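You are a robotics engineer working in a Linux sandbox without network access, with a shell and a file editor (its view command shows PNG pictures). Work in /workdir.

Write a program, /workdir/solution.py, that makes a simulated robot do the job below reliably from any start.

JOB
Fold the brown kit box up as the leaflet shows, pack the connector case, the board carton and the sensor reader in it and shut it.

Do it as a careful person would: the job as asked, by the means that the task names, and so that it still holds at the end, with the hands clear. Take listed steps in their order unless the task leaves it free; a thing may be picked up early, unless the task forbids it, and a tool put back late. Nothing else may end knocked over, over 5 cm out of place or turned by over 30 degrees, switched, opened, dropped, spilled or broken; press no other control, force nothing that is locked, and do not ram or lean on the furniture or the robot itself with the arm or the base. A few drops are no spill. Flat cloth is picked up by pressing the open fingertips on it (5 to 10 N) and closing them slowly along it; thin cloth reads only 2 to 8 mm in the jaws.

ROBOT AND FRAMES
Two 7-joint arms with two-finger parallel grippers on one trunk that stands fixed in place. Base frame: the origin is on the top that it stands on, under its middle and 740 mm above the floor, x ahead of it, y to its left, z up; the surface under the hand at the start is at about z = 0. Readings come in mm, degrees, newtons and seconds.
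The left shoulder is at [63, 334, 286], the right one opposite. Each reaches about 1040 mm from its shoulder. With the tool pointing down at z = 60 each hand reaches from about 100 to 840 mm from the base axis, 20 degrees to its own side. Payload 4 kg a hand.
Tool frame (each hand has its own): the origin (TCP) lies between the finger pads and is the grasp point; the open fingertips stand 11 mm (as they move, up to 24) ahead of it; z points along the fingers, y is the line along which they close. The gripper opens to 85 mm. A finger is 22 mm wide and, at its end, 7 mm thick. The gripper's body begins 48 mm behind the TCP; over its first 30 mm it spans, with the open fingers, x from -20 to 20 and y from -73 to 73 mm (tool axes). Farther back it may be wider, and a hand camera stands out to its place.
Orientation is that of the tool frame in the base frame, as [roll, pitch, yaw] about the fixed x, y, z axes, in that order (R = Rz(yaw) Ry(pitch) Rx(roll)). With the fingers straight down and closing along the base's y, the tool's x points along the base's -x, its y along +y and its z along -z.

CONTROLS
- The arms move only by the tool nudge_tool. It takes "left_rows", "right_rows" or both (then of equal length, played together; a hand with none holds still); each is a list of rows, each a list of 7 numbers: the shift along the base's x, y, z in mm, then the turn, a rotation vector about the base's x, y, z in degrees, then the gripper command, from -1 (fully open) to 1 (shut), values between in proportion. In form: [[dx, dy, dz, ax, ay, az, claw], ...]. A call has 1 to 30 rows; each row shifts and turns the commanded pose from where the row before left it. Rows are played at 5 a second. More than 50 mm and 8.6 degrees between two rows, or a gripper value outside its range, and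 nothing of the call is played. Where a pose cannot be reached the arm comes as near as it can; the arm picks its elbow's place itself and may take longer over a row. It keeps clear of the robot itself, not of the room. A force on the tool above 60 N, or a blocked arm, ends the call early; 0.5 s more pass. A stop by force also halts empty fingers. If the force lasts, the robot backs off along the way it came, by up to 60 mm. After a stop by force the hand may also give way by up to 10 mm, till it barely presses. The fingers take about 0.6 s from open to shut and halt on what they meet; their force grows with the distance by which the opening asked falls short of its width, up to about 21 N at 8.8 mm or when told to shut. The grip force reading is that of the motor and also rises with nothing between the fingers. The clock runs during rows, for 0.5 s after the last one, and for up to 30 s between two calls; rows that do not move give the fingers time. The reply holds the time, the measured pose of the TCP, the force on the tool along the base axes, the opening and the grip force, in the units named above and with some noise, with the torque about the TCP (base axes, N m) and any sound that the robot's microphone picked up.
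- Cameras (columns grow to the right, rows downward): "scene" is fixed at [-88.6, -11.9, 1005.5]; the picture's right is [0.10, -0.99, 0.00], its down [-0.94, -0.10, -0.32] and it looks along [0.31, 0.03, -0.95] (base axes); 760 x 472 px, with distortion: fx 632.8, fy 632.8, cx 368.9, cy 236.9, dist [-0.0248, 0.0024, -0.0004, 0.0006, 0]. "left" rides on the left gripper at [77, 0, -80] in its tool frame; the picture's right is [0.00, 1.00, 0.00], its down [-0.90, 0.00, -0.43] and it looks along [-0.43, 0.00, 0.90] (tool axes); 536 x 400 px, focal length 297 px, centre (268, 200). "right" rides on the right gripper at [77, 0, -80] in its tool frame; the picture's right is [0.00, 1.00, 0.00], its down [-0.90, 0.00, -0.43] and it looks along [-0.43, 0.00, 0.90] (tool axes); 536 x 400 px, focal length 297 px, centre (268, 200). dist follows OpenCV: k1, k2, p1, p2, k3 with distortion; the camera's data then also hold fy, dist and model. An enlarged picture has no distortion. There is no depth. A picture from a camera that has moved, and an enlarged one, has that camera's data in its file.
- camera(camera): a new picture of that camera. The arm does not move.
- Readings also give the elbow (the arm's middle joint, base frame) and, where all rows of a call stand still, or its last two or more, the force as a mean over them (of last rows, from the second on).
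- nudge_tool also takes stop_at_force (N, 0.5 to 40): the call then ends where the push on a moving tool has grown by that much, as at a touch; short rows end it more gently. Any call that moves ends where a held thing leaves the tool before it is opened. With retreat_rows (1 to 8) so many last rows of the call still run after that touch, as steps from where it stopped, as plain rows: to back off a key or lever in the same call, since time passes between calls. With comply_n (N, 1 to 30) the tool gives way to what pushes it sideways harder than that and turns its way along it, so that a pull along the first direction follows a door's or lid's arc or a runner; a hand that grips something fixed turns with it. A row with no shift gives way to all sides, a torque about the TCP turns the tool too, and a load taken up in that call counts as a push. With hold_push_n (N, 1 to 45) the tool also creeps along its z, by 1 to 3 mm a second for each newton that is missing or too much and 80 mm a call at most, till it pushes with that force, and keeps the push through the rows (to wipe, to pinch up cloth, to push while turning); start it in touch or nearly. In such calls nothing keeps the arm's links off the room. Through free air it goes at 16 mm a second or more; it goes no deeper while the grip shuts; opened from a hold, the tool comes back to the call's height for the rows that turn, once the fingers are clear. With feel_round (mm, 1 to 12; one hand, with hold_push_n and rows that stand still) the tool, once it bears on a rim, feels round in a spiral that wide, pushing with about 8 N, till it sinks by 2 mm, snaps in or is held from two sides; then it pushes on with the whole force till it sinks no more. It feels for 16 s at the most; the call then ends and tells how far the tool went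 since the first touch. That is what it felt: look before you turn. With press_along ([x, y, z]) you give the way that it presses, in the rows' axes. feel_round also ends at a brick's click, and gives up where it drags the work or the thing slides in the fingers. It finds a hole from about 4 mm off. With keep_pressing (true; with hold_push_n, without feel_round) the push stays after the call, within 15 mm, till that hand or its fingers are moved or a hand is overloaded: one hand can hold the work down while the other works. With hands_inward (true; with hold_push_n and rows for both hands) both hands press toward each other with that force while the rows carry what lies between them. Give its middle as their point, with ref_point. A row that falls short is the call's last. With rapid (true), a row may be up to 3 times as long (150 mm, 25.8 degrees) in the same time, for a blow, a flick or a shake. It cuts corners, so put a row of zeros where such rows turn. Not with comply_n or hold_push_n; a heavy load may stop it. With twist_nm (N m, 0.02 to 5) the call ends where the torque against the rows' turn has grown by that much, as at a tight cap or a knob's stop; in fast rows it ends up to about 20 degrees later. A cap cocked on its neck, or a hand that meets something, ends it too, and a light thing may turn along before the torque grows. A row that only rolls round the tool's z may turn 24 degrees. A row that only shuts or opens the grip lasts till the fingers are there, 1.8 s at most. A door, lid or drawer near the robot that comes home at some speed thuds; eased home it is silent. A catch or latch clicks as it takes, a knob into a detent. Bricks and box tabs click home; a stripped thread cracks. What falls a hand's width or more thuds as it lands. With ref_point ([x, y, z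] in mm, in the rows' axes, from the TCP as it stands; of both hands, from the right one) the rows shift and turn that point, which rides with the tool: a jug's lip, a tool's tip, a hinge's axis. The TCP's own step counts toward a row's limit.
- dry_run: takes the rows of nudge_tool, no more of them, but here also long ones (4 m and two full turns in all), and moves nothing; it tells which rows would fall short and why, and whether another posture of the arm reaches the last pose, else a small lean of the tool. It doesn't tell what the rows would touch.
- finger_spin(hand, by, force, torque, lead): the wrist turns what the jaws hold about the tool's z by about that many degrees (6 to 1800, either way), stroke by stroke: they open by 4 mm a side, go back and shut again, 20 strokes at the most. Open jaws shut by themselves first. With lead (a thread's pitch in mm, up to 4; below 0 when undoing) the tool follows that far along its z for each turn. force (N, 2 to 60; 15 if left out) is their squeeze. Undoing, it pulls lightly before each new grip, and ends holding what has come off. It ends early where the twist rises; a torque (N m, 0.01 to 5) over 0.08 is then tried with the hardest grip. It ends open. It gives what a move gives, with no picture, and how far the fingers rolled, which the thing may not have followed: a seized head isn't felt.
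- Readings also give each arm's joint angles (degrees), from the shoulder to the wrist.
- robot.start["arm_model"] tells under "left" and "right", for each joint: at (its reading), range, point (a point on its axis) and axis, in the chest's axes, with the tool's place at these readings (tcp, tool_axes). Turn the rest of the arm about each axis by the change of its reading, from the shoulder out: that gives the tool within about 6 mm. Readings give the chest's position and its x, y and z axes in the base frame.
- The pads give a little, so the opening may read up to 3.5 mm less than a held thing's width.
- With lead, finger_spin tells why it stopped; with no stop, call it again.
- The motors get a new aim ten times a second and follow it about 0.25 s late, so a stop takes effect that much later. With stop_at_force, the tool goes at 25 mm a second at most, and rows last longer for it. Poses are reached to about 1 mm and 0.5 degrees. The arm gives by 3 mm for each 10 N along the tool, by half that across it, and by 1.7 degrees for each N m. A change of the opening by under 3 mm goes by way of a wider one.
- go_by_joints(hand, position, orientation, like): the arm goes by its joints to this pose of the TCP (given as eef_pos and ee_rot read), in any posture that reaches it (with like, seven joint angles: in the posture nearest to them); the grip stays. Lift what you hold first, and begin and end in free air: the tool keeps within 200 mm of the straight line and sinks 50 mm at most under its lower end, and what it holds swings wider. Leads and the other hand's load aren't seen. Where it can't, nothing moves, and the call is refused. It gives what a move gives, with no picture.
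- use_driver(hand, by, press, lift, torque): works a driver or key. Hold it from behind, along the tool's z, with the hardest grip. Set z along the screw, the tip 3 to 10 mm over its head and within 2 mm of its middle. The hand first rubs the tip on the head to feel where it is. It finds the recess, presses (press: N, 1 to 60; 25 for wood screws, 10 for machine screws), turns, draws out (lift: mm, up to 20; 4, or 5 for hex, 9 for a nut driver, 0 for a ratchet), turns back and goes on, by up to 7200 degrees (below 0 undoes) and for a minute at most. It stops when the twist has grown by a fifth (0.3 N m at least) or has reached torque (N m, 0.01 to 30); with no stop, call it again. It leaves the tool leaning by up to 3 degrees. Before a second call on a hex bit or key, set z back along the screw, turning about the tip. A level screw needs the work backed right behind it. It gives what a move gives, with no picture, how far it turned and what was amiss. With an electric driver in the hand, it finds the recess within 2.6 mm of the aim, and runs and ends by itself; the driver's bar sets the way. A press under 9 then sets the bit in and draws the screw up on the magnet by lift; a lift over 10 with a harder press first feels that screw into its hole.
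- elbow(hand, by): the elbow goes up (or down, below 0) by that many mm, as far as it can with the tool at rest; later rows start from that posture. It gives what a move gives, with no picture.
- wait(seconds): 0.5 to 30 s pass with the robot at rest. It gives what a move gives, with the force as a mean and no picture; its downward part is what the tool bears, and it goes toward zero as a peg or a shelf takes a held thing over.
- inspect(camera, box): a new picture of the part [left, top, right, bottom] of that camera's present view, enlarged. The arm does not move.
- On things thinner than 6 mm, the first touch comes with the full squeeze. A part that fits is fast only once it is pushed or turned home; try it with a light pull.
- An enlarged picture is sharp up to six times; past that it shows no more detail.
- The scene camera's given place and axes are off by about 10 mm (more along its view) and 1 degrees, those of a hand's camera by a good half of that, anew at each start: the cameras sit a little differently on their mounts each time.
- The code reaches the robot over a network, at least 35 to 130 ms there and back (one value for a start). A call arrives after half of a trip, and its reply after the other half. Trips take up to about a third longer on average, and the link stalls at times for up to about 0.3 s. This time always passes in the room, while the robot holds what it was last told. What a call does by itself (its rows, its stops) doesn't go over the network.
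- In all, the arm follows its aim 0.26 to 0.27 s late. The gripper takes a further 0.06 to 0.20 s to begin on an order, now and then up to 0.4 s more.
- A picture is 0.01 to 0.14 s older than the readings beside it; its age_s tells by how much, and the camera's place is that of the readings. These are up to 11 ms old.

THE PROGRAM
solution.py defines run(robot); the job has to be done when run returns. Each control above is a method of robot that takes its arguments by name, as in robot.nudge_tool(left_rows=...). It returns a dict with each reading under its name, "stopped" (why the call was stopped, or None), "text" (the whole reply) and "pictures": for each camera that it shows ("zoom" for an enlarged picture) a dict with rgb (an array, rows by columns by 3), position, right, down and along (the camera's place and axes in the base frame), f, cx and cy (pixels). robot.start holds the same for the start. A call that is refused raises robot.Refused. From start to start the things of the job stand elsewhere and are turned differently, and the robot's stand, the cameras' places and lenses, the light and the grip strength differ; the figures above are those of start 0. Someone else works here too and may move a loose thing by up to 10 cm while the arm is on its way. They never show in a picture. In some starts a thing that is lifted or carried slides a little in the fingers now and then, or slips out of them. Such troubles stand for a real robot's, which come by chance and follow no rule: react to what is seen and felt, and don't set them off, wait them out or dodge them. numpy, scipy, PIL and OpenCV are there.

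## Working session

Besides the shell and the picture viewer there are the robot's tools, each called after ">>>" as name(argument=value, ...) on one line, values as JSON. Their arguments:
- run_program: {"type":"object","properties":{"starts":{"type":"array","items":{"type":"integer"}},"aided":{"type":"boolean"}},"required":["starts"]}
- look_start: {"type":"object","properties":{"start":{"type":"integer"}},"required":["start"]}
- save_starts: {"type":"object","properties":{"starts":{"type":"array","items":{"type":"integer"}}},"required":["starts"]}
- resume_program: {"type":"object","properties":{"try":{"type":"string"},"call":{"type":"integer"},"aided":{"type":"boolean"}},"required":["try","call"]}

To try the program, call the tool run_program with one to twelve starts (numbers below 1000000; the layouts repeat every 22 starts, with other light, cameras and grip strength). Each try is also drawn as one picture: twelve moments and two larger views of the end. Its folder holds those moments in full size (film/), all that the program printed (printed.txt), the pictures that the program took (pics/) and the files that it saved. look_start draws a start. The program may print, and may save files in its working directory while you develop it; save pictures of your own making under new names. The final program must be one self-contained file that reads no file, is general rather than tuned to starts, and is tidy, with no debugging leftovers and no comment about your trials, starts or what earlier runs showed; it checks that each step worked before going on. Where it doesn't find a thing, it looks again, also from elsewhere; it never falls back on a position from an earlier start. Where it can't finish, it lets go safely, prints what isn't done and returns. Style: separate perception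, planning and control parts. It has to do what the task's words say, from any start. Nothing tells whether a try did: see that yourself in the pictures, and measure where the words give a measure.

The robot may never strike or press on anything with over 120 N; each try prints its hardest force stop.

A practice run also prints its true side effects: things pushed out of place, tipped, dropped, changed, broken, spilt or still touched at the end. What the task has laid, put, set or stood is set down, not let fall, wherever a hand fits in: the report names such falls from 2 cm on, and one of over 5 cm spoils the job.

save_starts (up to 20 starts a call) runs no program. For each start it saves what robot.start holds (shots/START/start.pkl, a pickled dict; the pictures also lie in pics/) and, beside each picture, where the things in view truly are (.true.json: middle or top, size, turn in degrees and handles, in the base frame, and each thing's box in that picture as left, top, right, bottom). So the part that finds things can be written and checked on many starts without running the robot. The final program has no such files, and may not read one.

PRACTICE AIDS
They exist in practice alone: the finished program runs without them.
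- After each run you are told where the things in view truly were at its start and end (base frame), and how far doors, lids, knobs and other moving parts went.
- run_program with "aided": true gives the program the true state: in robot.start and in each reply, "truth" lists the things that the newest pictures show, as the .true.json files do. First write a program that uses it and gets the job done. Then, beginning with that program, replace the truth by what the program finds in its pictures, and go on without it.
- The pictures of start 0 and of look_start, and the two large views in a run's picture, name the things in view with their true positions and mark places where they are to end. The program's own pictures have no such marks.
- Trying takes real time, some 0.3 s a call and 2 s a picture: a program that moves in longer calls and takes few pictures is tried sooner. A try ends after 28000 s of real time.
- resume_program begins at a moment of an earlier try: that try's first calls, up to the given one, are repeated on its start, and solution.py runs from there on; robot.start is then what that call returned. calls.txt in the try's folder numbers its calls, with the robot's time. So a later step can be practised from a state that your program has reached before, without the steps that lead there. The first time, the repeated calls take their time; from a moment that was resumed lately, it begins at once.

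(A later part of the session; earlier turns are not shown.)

```bash
cd /workdir; ls; wc -l fin/*; cat mkfin.sh
```

```text
cal052.pkl
chk.py
dev
dev_bak_051
dry.sh
fake.py
fin
geo0.py
last.sh
lay.py
meanblank.npy
mk.sh
mkfin.sh
mont.py
off.py
old
pics
runs
s_ear.py
s_ear2.py
s_lid.py
search.py
shots
solution.py
start0
t1.py
t2.py
t3.py
t4.py
t5.py
t5b.py
t6.py
t7.py
t8.py
t9.py
v
vis.py
  174 fin/a_geom.py
  381 fin/b_see.py
  238 fin/c_arm.py
  199 fin/d_plan.py
  132 fin/e_rig.py
  292 fin/f_skills.py
  197 fin/g_job.py
   77 fin/x_dev.py
   12 fin/y_aided.py
 1702 total
#!/bin/bash
# mkfin.sh [extra pieces]: OUT=file overrides solution.py
cd /workdir/fin; O=${OUT:-/workdir/solution.py}; cat [a-g]_*.py "$@" > $O; python3 -c "import ast;ast.parse(open('$O').read())"
```

```bash
cd /workdir; cat fin/a_geom.py fin/b_see.py
```

```text
"""Fold the brown kit box, pack the connector case, the board carton and the sensor reader, and shut it.

Parts: geometry, perception, planning, control, and the job made of them.  Lengths are in mm, angles in degrees.
"""
import itertools
import re
from collections import namedtuple

import cv2
import numpy as np
from scipy.optimize import least_squares
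from scipy.spatial.transform import Rotation

# --------------------------------------------------------------------------
# Geometry
# --------------------------------------------------------------------------

HANDS = LEFT, RIGHT = "left", "right"
UP = np.array([0.0, 0.0, 1.0])
PAD_HALF_WIDTH, PAD_THICKNESS, FULL_OPENING, MAX_ROWS = 11.0, 6.5, 85.0, 30

Pose = namedtuple("Pose", "p R w")  # TCP, tool axes, opening


class Fault(Exception):
    """A step did not go as planned."""


def unit(v):
    v = np.asarray(v, float)
    return v / np.linalg.norm(v, axis=-1, keepdims=True)


def polar(radius, degrees):
    return radius * np.cos(np.radians(degrees)), radius * np.sin(np.radians(degrees))


def heading(degrees):
    return np.array([*polar(1.0, degrees), 0.0])


def azimuth(v):
    return float(np.degrees(np.arctan2(v[1], v[0])))


def wrap(degrees, period=360.0):
    return (degrees + period / 2) % period - period / 2


def turn(rotation_vector):
    """Matrix of a rotation vector."""
    return cv2.Rodrigues(np.radians(np.asarray(rotation_vector, float)))[0]


def turn_vector(R):
    return Rotation.from_matrix(R).as_rotvec(degrees=True)


def other(hand):
    return LEFT if hand == RIGHT else RIGHT


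def tool_axes(cam, lean=(0.0, 0.0)):
    """Fingers down, camera side toward azimuth cam, wrist leaning by the level vector lean."""
    x = heading(cam)
    return turn([-lean[1], lean[0], 0.0]) @ np.column_stack([x, np.cross(-UP, x), -UP])


def cam_and_lean(R):
    """The inverse of tool_axes."""
    back = -R[:, 2]
    flat = np.hypot(back[0], back[1])
    lean = back[:2] * (np.degrees(np.arctan2(flat, back[2])) / max(flat, 1e-9))
    return azimuth(turn([lean[1], -lean[0], 0.0]) @ R[:, 0]), lean


def finger_length(opening):
    """How far the fingertips stand ahead of the TCP."""
    return float(np.interp(opening, [0, 10, 20, 30, 42, 55, 65, 75, 85],
                           [24, 24, 23.7, 23, 21.7, 19.6, 17.3, 14.5, 11]))


def tip_pose(point, R, w=0.0, offset=0.0):
    """The fingertips' middle (plus offset along tool y) over point, their lowest corner at its height."""
    p = np.asarray(point, float) - R @ [0.0, offset, finger_length(w)]
    drop = PAD_HALF_WIDTH * abs(R[2, 0]) + (w / 2 + PAD_THICKNESS) * abs(R[2, 1]) - finger_length(w) * R[2, 2]
    return Pose(np.array([p[0], p[1], point[2] + drop]), R, w)


def raised(pose, by):
    return pose._replace(p=pose.p + by * UP)


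class Frame:
    """Level axes u, v of a thing on the bench; yaw is the azimuth of u."""

    def __init__(self, x, y, yaw):
        self.centre, self.yaw = np.array([x, y, 0.0]), float(yaw)
        self.axes = np.column_stack([heading(yaw), heading(yaw + 90), UP])

    def world(self, points):
        return self.centre + np.asarray(points, float) @ self.axes.T

    def local(self, points):
        return (np.asarray(points, float) - self.centre) @ self.axes

    def place(self, pose):
        """A pose given in these axes, in the base frame."""
        return Pose(self.world(pose.p), self.axes @ pose.R, pose.w)

    def tip(self, point, cam, lean=(0.0, 0.0), w=0.0):
        return self.place(tip_pose(point, tool_axes(cam, lean), w))

    def toward(self, goal, t):
        centre = self.centre + t * (goal.centre - self.centre)
        return Frame(centre[0], centre[1], self.yaw + t * wrap(goal.yaw - self.yaw))

    def apart(self, frame, radius):
        """How far a point at that radius may lie from its place in the other frame."""
        return np.linalg.norm(self.centre - frame.centre) + radius * np.radians(abs(wrap(self.yaw - frame.yaw)))


# The blank, with v toward the lid.  It is worked with u pointing away from the robot, hence "far" and "near".
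CARD, CREASE_Z = 3.0, 1.5
BASE_U, BASE_V, SIDE_V, WALL, LID_U, LID_V = 76.5, 56.6, 53.3, 39.0, 72.0, 198.7
SIDES = {"far": 1, "near": -1}
ENDS = {"back": 1, "front": -1}

Panel = namedtuple("Panel", "parent hinge out outline")  # out: azimuth from the hinge to the free edge


def mirrored(half):
    return half + [(-u, v) for u, v in half[::-1]]


def blank_panels():
    panels = {
        "base": Panel(None, None, None, mirrored([(BASE_U, -BASE_V), (BASE_U, BASE_V)])),
        "front wall": Panel("base", (0, -BASE_V), -90, mirrored([(76.5, -BASE_V), (76.5, -96)])),
        "wall top": Panel("front wall", (0, -96), -90, mirrored([(73.3, -96), (73.3, -103)])),
        "inner wall": Panel("wall top", (0, -103), -90, mirrored([(73.3, -103), (70.3, -138.3)])),
        "back wall": Panel("base", (0, BASE_V), 90, mirrored([(76.5, BASE_V), (76.5, 95.6)])),
        "lid": Panel("back wall", (0, 95.6), 90, mirrored([(72.7, 95.6), (72.7, 199.5)])),
        "flap": Panel("lid", (0, LID_V), 90, mirrored([(67, LID_V), (55.6, 229.7)]))}
    for side, s in SIDES.items():
        def flipped(outline):
            return [(s * u, v) for u, v in outline]
        panels[f"{side} side"] = Panel("base", (s * BASE_U, 0), 90 - 90 * s, flipped(
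            [(BASE_U, -SIDE_V), (115.5, -SIDE_V), (115.5, SIDE_V), (BASE_U, SIDE_V)]))
        panels[f"{side} wing"] = Panel("lid", (s * LID_U, 0), 90 - 90 * s, flipped(
            [(LID_U, 101), (84, 107.8), (95, 119.8), (102.7, 138.5), (102.7, 180.9), (LID_U, 192.1)]))
        for end, t in ENDS.items():
            reach = 99.7 if t > 0 else 102.7
            panels[f"{side} {end} ear"] = Panel(f"{side} side", (0, t * SIDE_V), 90 * t, flipped(
                [(79.5, t * SIDE_V), (113.6, t * SIDE_V), (113.6, t * (reach - 20)), (103, t * reach), (79.5, t * reach)]))
    return panels


PANELS = blank_panels()
BLANK_CORNERS = np.array([(u, v, 0.0) for panel in PANELS.values() for u, v in panel.outline])


def placements(frame, angles):
    """Rotation and shift that take each panel from the flat blank to its place."""
    placed = {"base": (frame.axes, frame.centre)}
    for name, panel in list(PANELS.items())[1:]:
        R, t = placed[panel.parent]
        fold, hinge = turn(heading(panel.out - 90) * angles[name]), np.array([*panel.hinge, CREASE_Z])
        placed[name] = R @ fold, t + R @ (hinge - fold @ hinge)
    return placed


ITEM_HEIGHT = 17.0
ITEMS = {"connector case": (32.0, 70.0), "board carton": (48.0, 62.0), "sensor reader": (28.0, 66.0)}


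# --------------------------------------------------------------------------
# Perception
# --------------------------------------------------------------------------

BENCH = (-60.0, 400.0, -480.0, 560.0)  # where the things may lie: x from, x to, y from, y to
CARD_TINT = 0.3  # by how much log(red / blue) of card exceeds that of the bench
MOUNT_DOUBT = np.array([5.0, 5.0, 10.0, 0.7, 0.7, 0.7])  # of a camera's place and axes


class View:
    """One picture of a hand's camera, with the robot's body as spheres at that moment."""

    def __init__(self, hand, picture, body):
        self.hand = hand
        self.rgb = cv2.GaussianBlur(np.asarray(picture["rgb"], np.float32), (0, 0), 0.7) + 2
        self.given = (np.array(picture["position"], float),
                      np.array([picture["right"], picture["down"], picture["along"]], float))
        self.f, self.middle = float(picture["f"]), np.array([picture["cx"], picture["cy"]], float)
        self.size = np.array(self.rgb.shape[1::-1])
        self.mount(np.zeros(6))
        self.body = body[np.linalg.norm(body[:, :3] - self.position, axis=1) > body[:, 3] + 12]

    def balance(self, bench_colour):
        """Scale the colours so that the bench is grey."""
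        self.rgb = self.rgb / np.float32(bench_colour)
        self.logs = np.log(self.rgb + 6)

    def mount(self, correction):
        position, axes = self.given
        self.position, self.axes = position + correction[:3] @ axes, turn(correction[3:]) @ axes

    def project(self, points):
        local = (points - self.position) @ self.axes.T
        return self.middle + self.f * local[..., :2] / np.maximum(local[..., 2:], 1.0)

    def rays(self, pixels):
        flat = (pixels - self.middle) / self.f
        return unit(np.concatenate([flat, np.ones_like(flat[..., :1])], axis=-1) @ self.axes)

    def at_height(self, pixels, z):
        rays = self.rays(pixels)
        return self.position + rays * (z - self.position[2]) / np.minimum(rays[..., 2:], -1e-3)

    def sample(self, image, pixels):
        where = (pixels.reshape(len(pixels), -1, 2) - 0.5).astype(np.float32)
        values = cv2.remap(image, where, None, cv2.INTER_LINEAR, borderMode=cv2.BORDER_REPLICATE)
        return values.reshape(pixels.shape[:-1] + image.shape[2:])

    def shows(self, points, border=4):
        """Which points lie in the picture and not behind the robot."""
        pixels = self.project(points)
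        inside = ((pixels > border) & (pixels < self.size - border)).all(axis=1)
        offsets = points[inside] - self.position
        distance = np.linalg.norm(offsets, axis=1, keepdims=True)
        centres = self.body[:, :3] - self.position
        along = offsets / distance @ centres.T
        hidden = (along > 0) & (along < distance) & ((centres ** 2).sum(axis=1) - along ** 2 < self.body[:, 3] ** 2)
        inside[inside] = ~hidden.any(axis=1)
        return inside

    def from_above(self, image, grid):
        """The image at a grid of points, and where it tells anything."""
        return self.sample(image, self.project(grid)), self.shows(grid.reshape(-1, 3)).reshape(grid.shape[:2])


def bench_grid(step, z):
    x, y = np.meshgrid(np.arange(*BENCH[:2], step), np.arange(*BENCH[2:], step), indexing="ij")
    return np.dstack([x, y, np.full_like(x, z)])


def bench_colour(views):
    """The colour, with blue at 1, of what covers most of the bench's middle and is less red than card."""
    grid = bench_grid(10.0, 0.0)[12:-3, 15:-14]
    colours = np.vstack([colour[shown] for colour, shown in (view.from_above(view.rgb, grid) for view in views)])
    colours = colours / colours[:, 2:]
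    low, high = np.percentile(colours[:, 0], [25, 45])
    return np.median(colours[(colours[:, 0] >= low) & (colours[:, 0] <= high)], axis=0)


def redness(rgb):
    """0 for the bench, 1 for card."""
    return np.log(rgb[..., 0] / rgb[..., 2]) / CARD_TINT


class Prism:
    """A convex outline with a height: its bounding planes, and points along its edges with their direction."""

    def __init__(self, outline, height, spacing):
        corners = np.array([(u, v, 0.0) for u, v in outline])
        self.height = height
        points, directions, planes = [], [], [(0, 0, -1, 0), (0, 0, 1, height)]
        for a, b in zip(corners, np.roll(corners, -1, axis=0)):
            count = int(np.linalg.norm(b - a) / spacing)
            points += list(np.linspace(a, b, 2 * count + 1)[1::2])
            directions += [unit(b - a)] * count
            normal = np.cross(unit(b - a), UP)
            normal *= np.sign(normal @ (a - corners.mean(axis=0)))
            planes.append((*normal, normal @ a))
        self.planes = np.array(planes, float)
        self.points = np.vstack([points, points + height * UP])
        self.directions = np.vstack([directions, directions])

    def hit(self, placement, origin, rays):
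        """How far along each ray it is met; infinite where it is not."""
        R, t = placement
        room = self.planes[:, 3] - self.planes[:, :3] @ ((origin - t) @ R)
        rate = rays @ R @ self.planes[:, :3].T
        at = room / np.where(np.abs(rate) < 1e-9, 1e-9, rate)
        enter, leave = np.where(rate < 0, at, -np.inf).max(axis=1), np.where(rate >= 0, at, np.inf).min(axis=1)
        return np.where((enter < leave) & (leave > 0), enter, np.inf)


PRISMS = {name: Prism(panel.outline, CARD, 5.0) for name, panel in PANELS.items()}
EDGE_PANEL = np.concatenate([np.full(len(prism.points), k) for k, prism in enumerate(PRISMS.values())])


class Shape:
    """The box in one state: the points along its edges and what a ray meets of it."""

    def __init__(self, frame, angles):
        self.placed = placements(frame, angles)
        parts = [(prism, *self.placed[name]) for name, prism in PRISMS.items()]
        self.points = np.vstack([prism.points @ R.T + t for prism, R, t in parts])
        self.directions = np.vstack([prism.directions @ R.T for prism, R, _ in parts])

    def depth(self, view, pixels):
        rays = view.rays(pixels)
        return np.min([prism.hit(self.placed[name], view.position, rays) for name, prism in PRISMS.items()], axis=0)

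    def silhouette(self, view):
        """Indices, pixels and outward normals of the edge points that stand out against the bench."""
        index = np.flatnonzero(view.shows(self.points))
        pixels = view.project(self.points[index])
        normals = unit((view.project(self.points[index] + self.directions[index]) - pixels)[:, ::-1] * [1, -1] + 1e-9)
        free = [np.isinf(self.depth(view, pixels + 0.05 * sign * normals)) for sign in (1, -1)]
        normals[free[1]] *= -1
        keep = free[0] != free[1]
        for distance in (2.5, 5.0):
            keep &= np.isinf(self.depth(view, pixels + distance * normals))
        return index[keep], pixels[keep], normals[keep]


def profiles(view, image, pixels, normals, reach):
    """The image along each normal in half pixels, averaged across it, and those offsets."""
    offsets = np.arange(-reach, reach + 0.25, 0.5)
    lines = pixels[:, None] + offsets[:, None] * normals[:, None]
    across = normals[:, None, ::-1] * [1, -1]
    return np.mean([view.sample(image, lines + k * across) for k in (-1.5, 0, 1.5)], axis=0), offsets


def card_edges(view, pixels, normals, reach):
    """How far along each normal the card gives way to the bench, and whether it does so clearly."""
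    colour, offsets = profiles(view, view.rgb, pixels, normals, reach + 3)
    brown, red = colour[..., 0] - colour[..., 2], redness(colour)
    drop = brown[:, 4:-8] - brown[:, 8:-4]
    step = (red[:, :-12] > 0.55) & (red[:, 12:] < 0.45)
    offsets = offsets[6:-6]
    score = np.where(step, drop, 0) * np.exp(-(offsets / (1.5 * reach)) ** 2)
    rows, k = np.arange(len(pixels)), score[:, 1:-1].argmax(axis=1) + 1
    before, peak, after = drop[rows, k - 1], drop[rows, k], drop[rows, k + 1]
    fine = np.clip(0.5 * (after - before) / np.maximum(2 * peak - before - after, 1e-3), -1, 1)
    return offsets[k] + 0.5 * fine, score[rows, k] > 0


def search_box(views, angles):
    """The place where the box's plan covers the most card and the least bench."""
    step, half = 4.0, 62
    grid = bench_grid(step, CARD)
    votes, counts = np.zeros(grid.shape[:2]), np.zeros(grid.shape[:2])
    for view in views:
        colour, shown = view.from_above(view.rgb, grid)
        votes += shown * np.clip(4 * redness(colour) - 2, -1, 1)
        counts += shown
    card = (votes / np.maximum(counts, 1)).astype(np.float32)
    best = -np.inf, None
    for yaw in range(-180, 180, 3):
        plan = np.zeros((2 * half + 1, 2 * half + 1), np.float32)
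        for name, (R, t) in placements(Frame(0, 0, yaw), angles).items():
            corners = np.array([(u, v, CREASE_Z) for u, v in PANELS[name].outline]) @ R.T + t
            cv2.fillConvexPoly(plan, np.int32((corners[:, 1::-1] / step + half) * 16), 1.0, shift=4)
        score = cv2.filter2D(card, -1, plan, borderType=cv2.BORDER_CONSTANT)
        i, j = np.unravel_index(score.argmax(), score.shape)
        if score[i, j] > best[0]:
            best = score[i, j], Frame(*grid[i, j, :2], yaw)
    return best[1]


Fit = namedtuple("Fit", "frame angles support")  # support: the share of the silhouette that was found where it should be


def fit_box(views, mounts, frame, angles, doubts, reaches, calibrate=False):
    """Move the box, its panels (by their doubts) and, if asked, the cameras till the silhouettes lie on card edges."""
    names = list(doubts)
    start = np.r_[frame.centre[:2], frame.yaw, [angles[name] for name in names]]
    prior, spread = start, np.r_[30.0, 30.0, 10.0, [doubts[name] for name in names]]
    if calibrate:
        start, prior = np.r_[start, mounts[LEFT], mounts[RIGHT]], np.r_[prior, np.zeros(12)]
        spread = np.r_[spread, MOUNT_DOUBT, MOUNT_DOUBT]

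    def state(x):
        if calibrate:
            mounts.update({LEFT: x[-12:-6].copy(), RIGHT: x[-6:].copy()})
        for view in views:
            view.mount(mounts[view.hand])
        return Frame(*x[:3]), {**angles, **dict(zip(names, x[3:]))}

    def misses(x, matches):
        points = Shape(*state(x)).points
        return np.concatenate([((view.project(points[index]) - found) * normals).sum(axis=1)
                               for view, index, found, normals in matches])

    def cost(x, matches, scale):
        miss = misses(x, matches)
        return np.r_[0.5 * np.sign(miss) * scale * np.sqrt(np.log1p((miss / scale) ** 2)), (x - prior) / spread]

    x = start
    for reach in reaches:
        shape, matches, total = Shape(*state(x)), [], 0
        for view in views:
            index, pixels, normals = shape.silhouette(view)
            if len(index):
                offsets, clear = card_edges(view, pixels, normals, reach)
                matches.append((view, index[clear], (pixels + offsets[:, None] * normals)[clear], normals[clear]))
                total += len(index)
        if sum(len(match[1]) for match in matches) < 20:
            return Fit(frame, angles, 0.0)
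        x = least_squares(cost, x, x_scale=spread, max_nfev=6, args=(matches, max(0.6, reach / 5))).x
    support = (np.abs(misses(x, matches)) < 2).sum() / total
    return Fit(*state(x), float(support))


def rectangle(width, length):
    return mirrored([(width / 2, -length / 2), (width / 2, length / 2)])


ITEM_PRISMS = {name: Prism(rectangle(*size), ITEM_HEIGHT, 4.0) for name, size in ITEMS.items()}
ITEM_HUES = {"connector case": (2, 0, 0.4), "board carton": (1, 0, 0.3), "sensor reader": (0, 1, 0.55)}  # channel, over, by


def item_marks(views, name, floor):
    """Places on the bench that show the item's own colour, those that show most of it first."""
    channel, over, by = ITEM_HUES[name]
    marks = []
    for view in views:
        excess = view.logs[..., channel] - view.logs[..., over]
        mask = (excess > by) & (view.logs[..., channel] > view.logs[..., 3 - channel - over] + 0.05)
        _, _, stats, centres = cv2.connectedComponentsWithStats(mask.astype(np.uint8))
        places = view.at_height(centres[1:] + 0.5, floor + ITEM_HEIGHT)
        areas = stats[1:, 4] * (np.linalg.norm(places - view.position, axis=1) / view.f) ** 2
        for place, area, shown in zip(places, areas, view.shows(places, 0)):
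            if shown and 8 < area < 4000 and BENCH[0] < place[0] < BENCH[1] and BENCH[2] < place[1] < BENCH[3]:
                marks.append((place, area))
    groups = []
    while marks:
        first = max(marks, key=lambda mark: mark[1])[0]
        near = [mark for mark in marks if np.linalg.norm(mark[0] - first) < 50]
        marks = [mark for mark in marks if np.linalg.norm(mark[0] - first) >= 50]
        groups.append((np.average([place for place, _ in near], 0, [area for _, area in near]), sum(a for _, a in near)))
    return [place for place, _ in sorted(groups, key=lambda group: -group[1])]


def item_contrast(views, name, placement, shifts):
    """For each shift of the item, the mean contrast along those of its edges that would be seen."""
    prism, (R, t) = ITEM_PRISMS[name], placement
    points, directions = prism.points @ R.T + t, prism.directions @ R.T
    total, weight = np.zeros(len(shifts)), 0.3 * len(points)
    for view in views:
        pixels = view.project(points)
        normals = unit((view.project(points + directions) - pixels)[:, ::-1] * [1, -1] + 1e-9)
        free = [np.isinf(prism.hit(placement, view.position, view.rays(pixels + k * normals))) for k in (0.05, -0.05)]
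        weights = np.where(free[0] != free[1], 1.0, 0.5 * (prism.points[:, 2] > 0)) * view.shows(points)
        used = weights > 0
        if used.any():
            pixels = view.project(points[used] + shifts[:, None])
            across = view.sample(view.logs, pixels + 1.2 * normals[used]) - view.sample(view.logs, pixels - 1.2 * normals[used])
            total += np.tanh(np.abs(across).sum(axis=2) / 0.6) @ weights[used]
            weight += weights.sum()
    return total / weight


def fit_item(views, name, near, floor, reach=27.0):
    """The item's frame, with v along its length, and how clear its edges are."""
    best = -np.inf, Frame(near[0], near[1], 0.0)
    for reach, step, yaws in ((reach, 1.5, np.arange(-90, 90, 4.0)), (2.0, 0.5, np.arange(-3, 3.5, 1.0))):
        steps = np.arange(-reach, reach + 0.1, step)
        shifts, around = np.array([(x, y, 0.0) for x in steps for y in steps]), best[1]
        for yaw in around.yaw + yaws:
            score = item_contrast(views, name, (Frame(0, 0, yaw).axes, around.centre + floor * UP), shifts)
            if score.max() > best[0]:
                best = score.max(), Frame(*(around.centre + shifts[score.argmax()])[:2], yaw)
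    return best[::-1]


def find_item(views, name, floor=0.0):
    """The item's frame, or None."""
    for mark in item_marks(views, name, floor)[:3]:
        frame, contrast = fit_item([view for view in views if view.shows(mark[None], 12)[0]], name, mark, floor)
        if contrast > 0.3:
            return frame
    return None


LEAFLET_LEAN, LEAFLET_HALF_WIDTH = 35.0, 210.0


def find_leaflet(views):
    """The frame of the leaflet's foot: the nearest long straight edge beyond the things; u points away from the robot."""
    depth, along = np.meshgrid(np.arange(355.0, 450.0), np.arange(-420.0, 480.0, 6.0), indexing="ij")
    found = []
    for yaw in np.arange(-16, 16.5, 1.0):
        grid = Frame(0, 0, yaw).world(np.dstack([depth, along, np.ones_like(depth)]))
        edges, counts = np.zeros(depth.shape), np.zeros(depth.shape)
        for view in views:
            logs, shown = view.sample(view.logs, view.project(grid)), view.shows(grid[30])
            step = np.abs(cv2.blur(logs[4:] - logs[:-4], (3, 1))).sum(axis=2)
            edges[2:-2] += np.tanh(step / 0.25) * shown
            counts += shown
        edges = np.where(counts > 0, edges / np.maximum(counts, 1), 0.35)
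        score = cv2.blur(edges, (int(LEAFLET_HALF_WIDTH / 3), 1), borderType=cv2.BORDER_CONSTANT)
        i, j = np.unravel_index(score.argmax(), score.shape)
        found.append((score[i, j], Frame(*grid[i, j, :2], yaw)))
    return max(found, key=lambda entry: entry[0])[::-1]


def find_bench_end(views):
    """The y of the bench's left end, which is the first edge to run all the way beyond the left arm; or None."""
    x, y = np.meshgrid(np.arange(150.0, 350.0, 8.0), np.arange(390.0, 640.0, 2.0), indexing="ij")
    strong = seen = 0
    for view in views:
        logs, shown = view.from_above(view.logs, np.dstack([x, y, np.zeros_like(x)]))
        both = shown[:, 3:] & shown[:, :-3]
        strong = strong + (both & (np.abs(logs[:, 3:] - logs[:, :-3]).sum(axis=2) > 0.3)).sum(axis=0)
        seen = seen + both.sum(axis=0)
    edges = np.flatnonzero(strong > 0.5 * seen + 2)
    return float(y[0, edges[0] + 3]) if len(edges) else None


class Sight:
    """What the pictures have told of the things."""

    def __init__(self):
        self.mounts, self.colours = {hand: np.zeros(6) for hand in HANDS}, {}
        self.box, self.angles, self.items = None, dict.fromkeys(PANELS, 0.0), {}

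    def adjusted(self, views):
        for view in views:
            if view.hand not in self.colours:
                self.colours[view.hand] = bench_colour([each for each in views if each.hand == view.hand])
            view.balance(self.colours[view.hand])
            view.mount(self.mounts[view.hand])
        return views

    def floor(self, point):
        return CARD if off_card(self.box, self.angles, point) < 0 else 0.0

    def survey(self, views):
        """Search the whole bench."""
        fit = fit_box(views, self.mounts, search_box(views, self.angles), self.angles, {}, (16, 10, 5, 3, 3), True)
        if fit.support < 0.6:
            raise Fault("the box is not to be seen")
        self.box = fit.frame
        for name in ITEMS:
            self.items[name] = find_item(views, name)

    def follow(self, views, changed):
        pass

    def has_moved(self, views):
        return False

    def follow_item(self, views, name):
        pass


def off_card(frame, angles, point):
    """How far a point is from the plan of the panels that lie flat."""
    at = tuple(frame.local(point)[:2].tolist())
    flat = [name for name, (R, _) in placements(frame, angles).items() if R[2, 2] > 0.97]
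    return min(-cv2.pointPolygonTest(np.float32(PANELS[name].outline), at, True) for name in flat)
```

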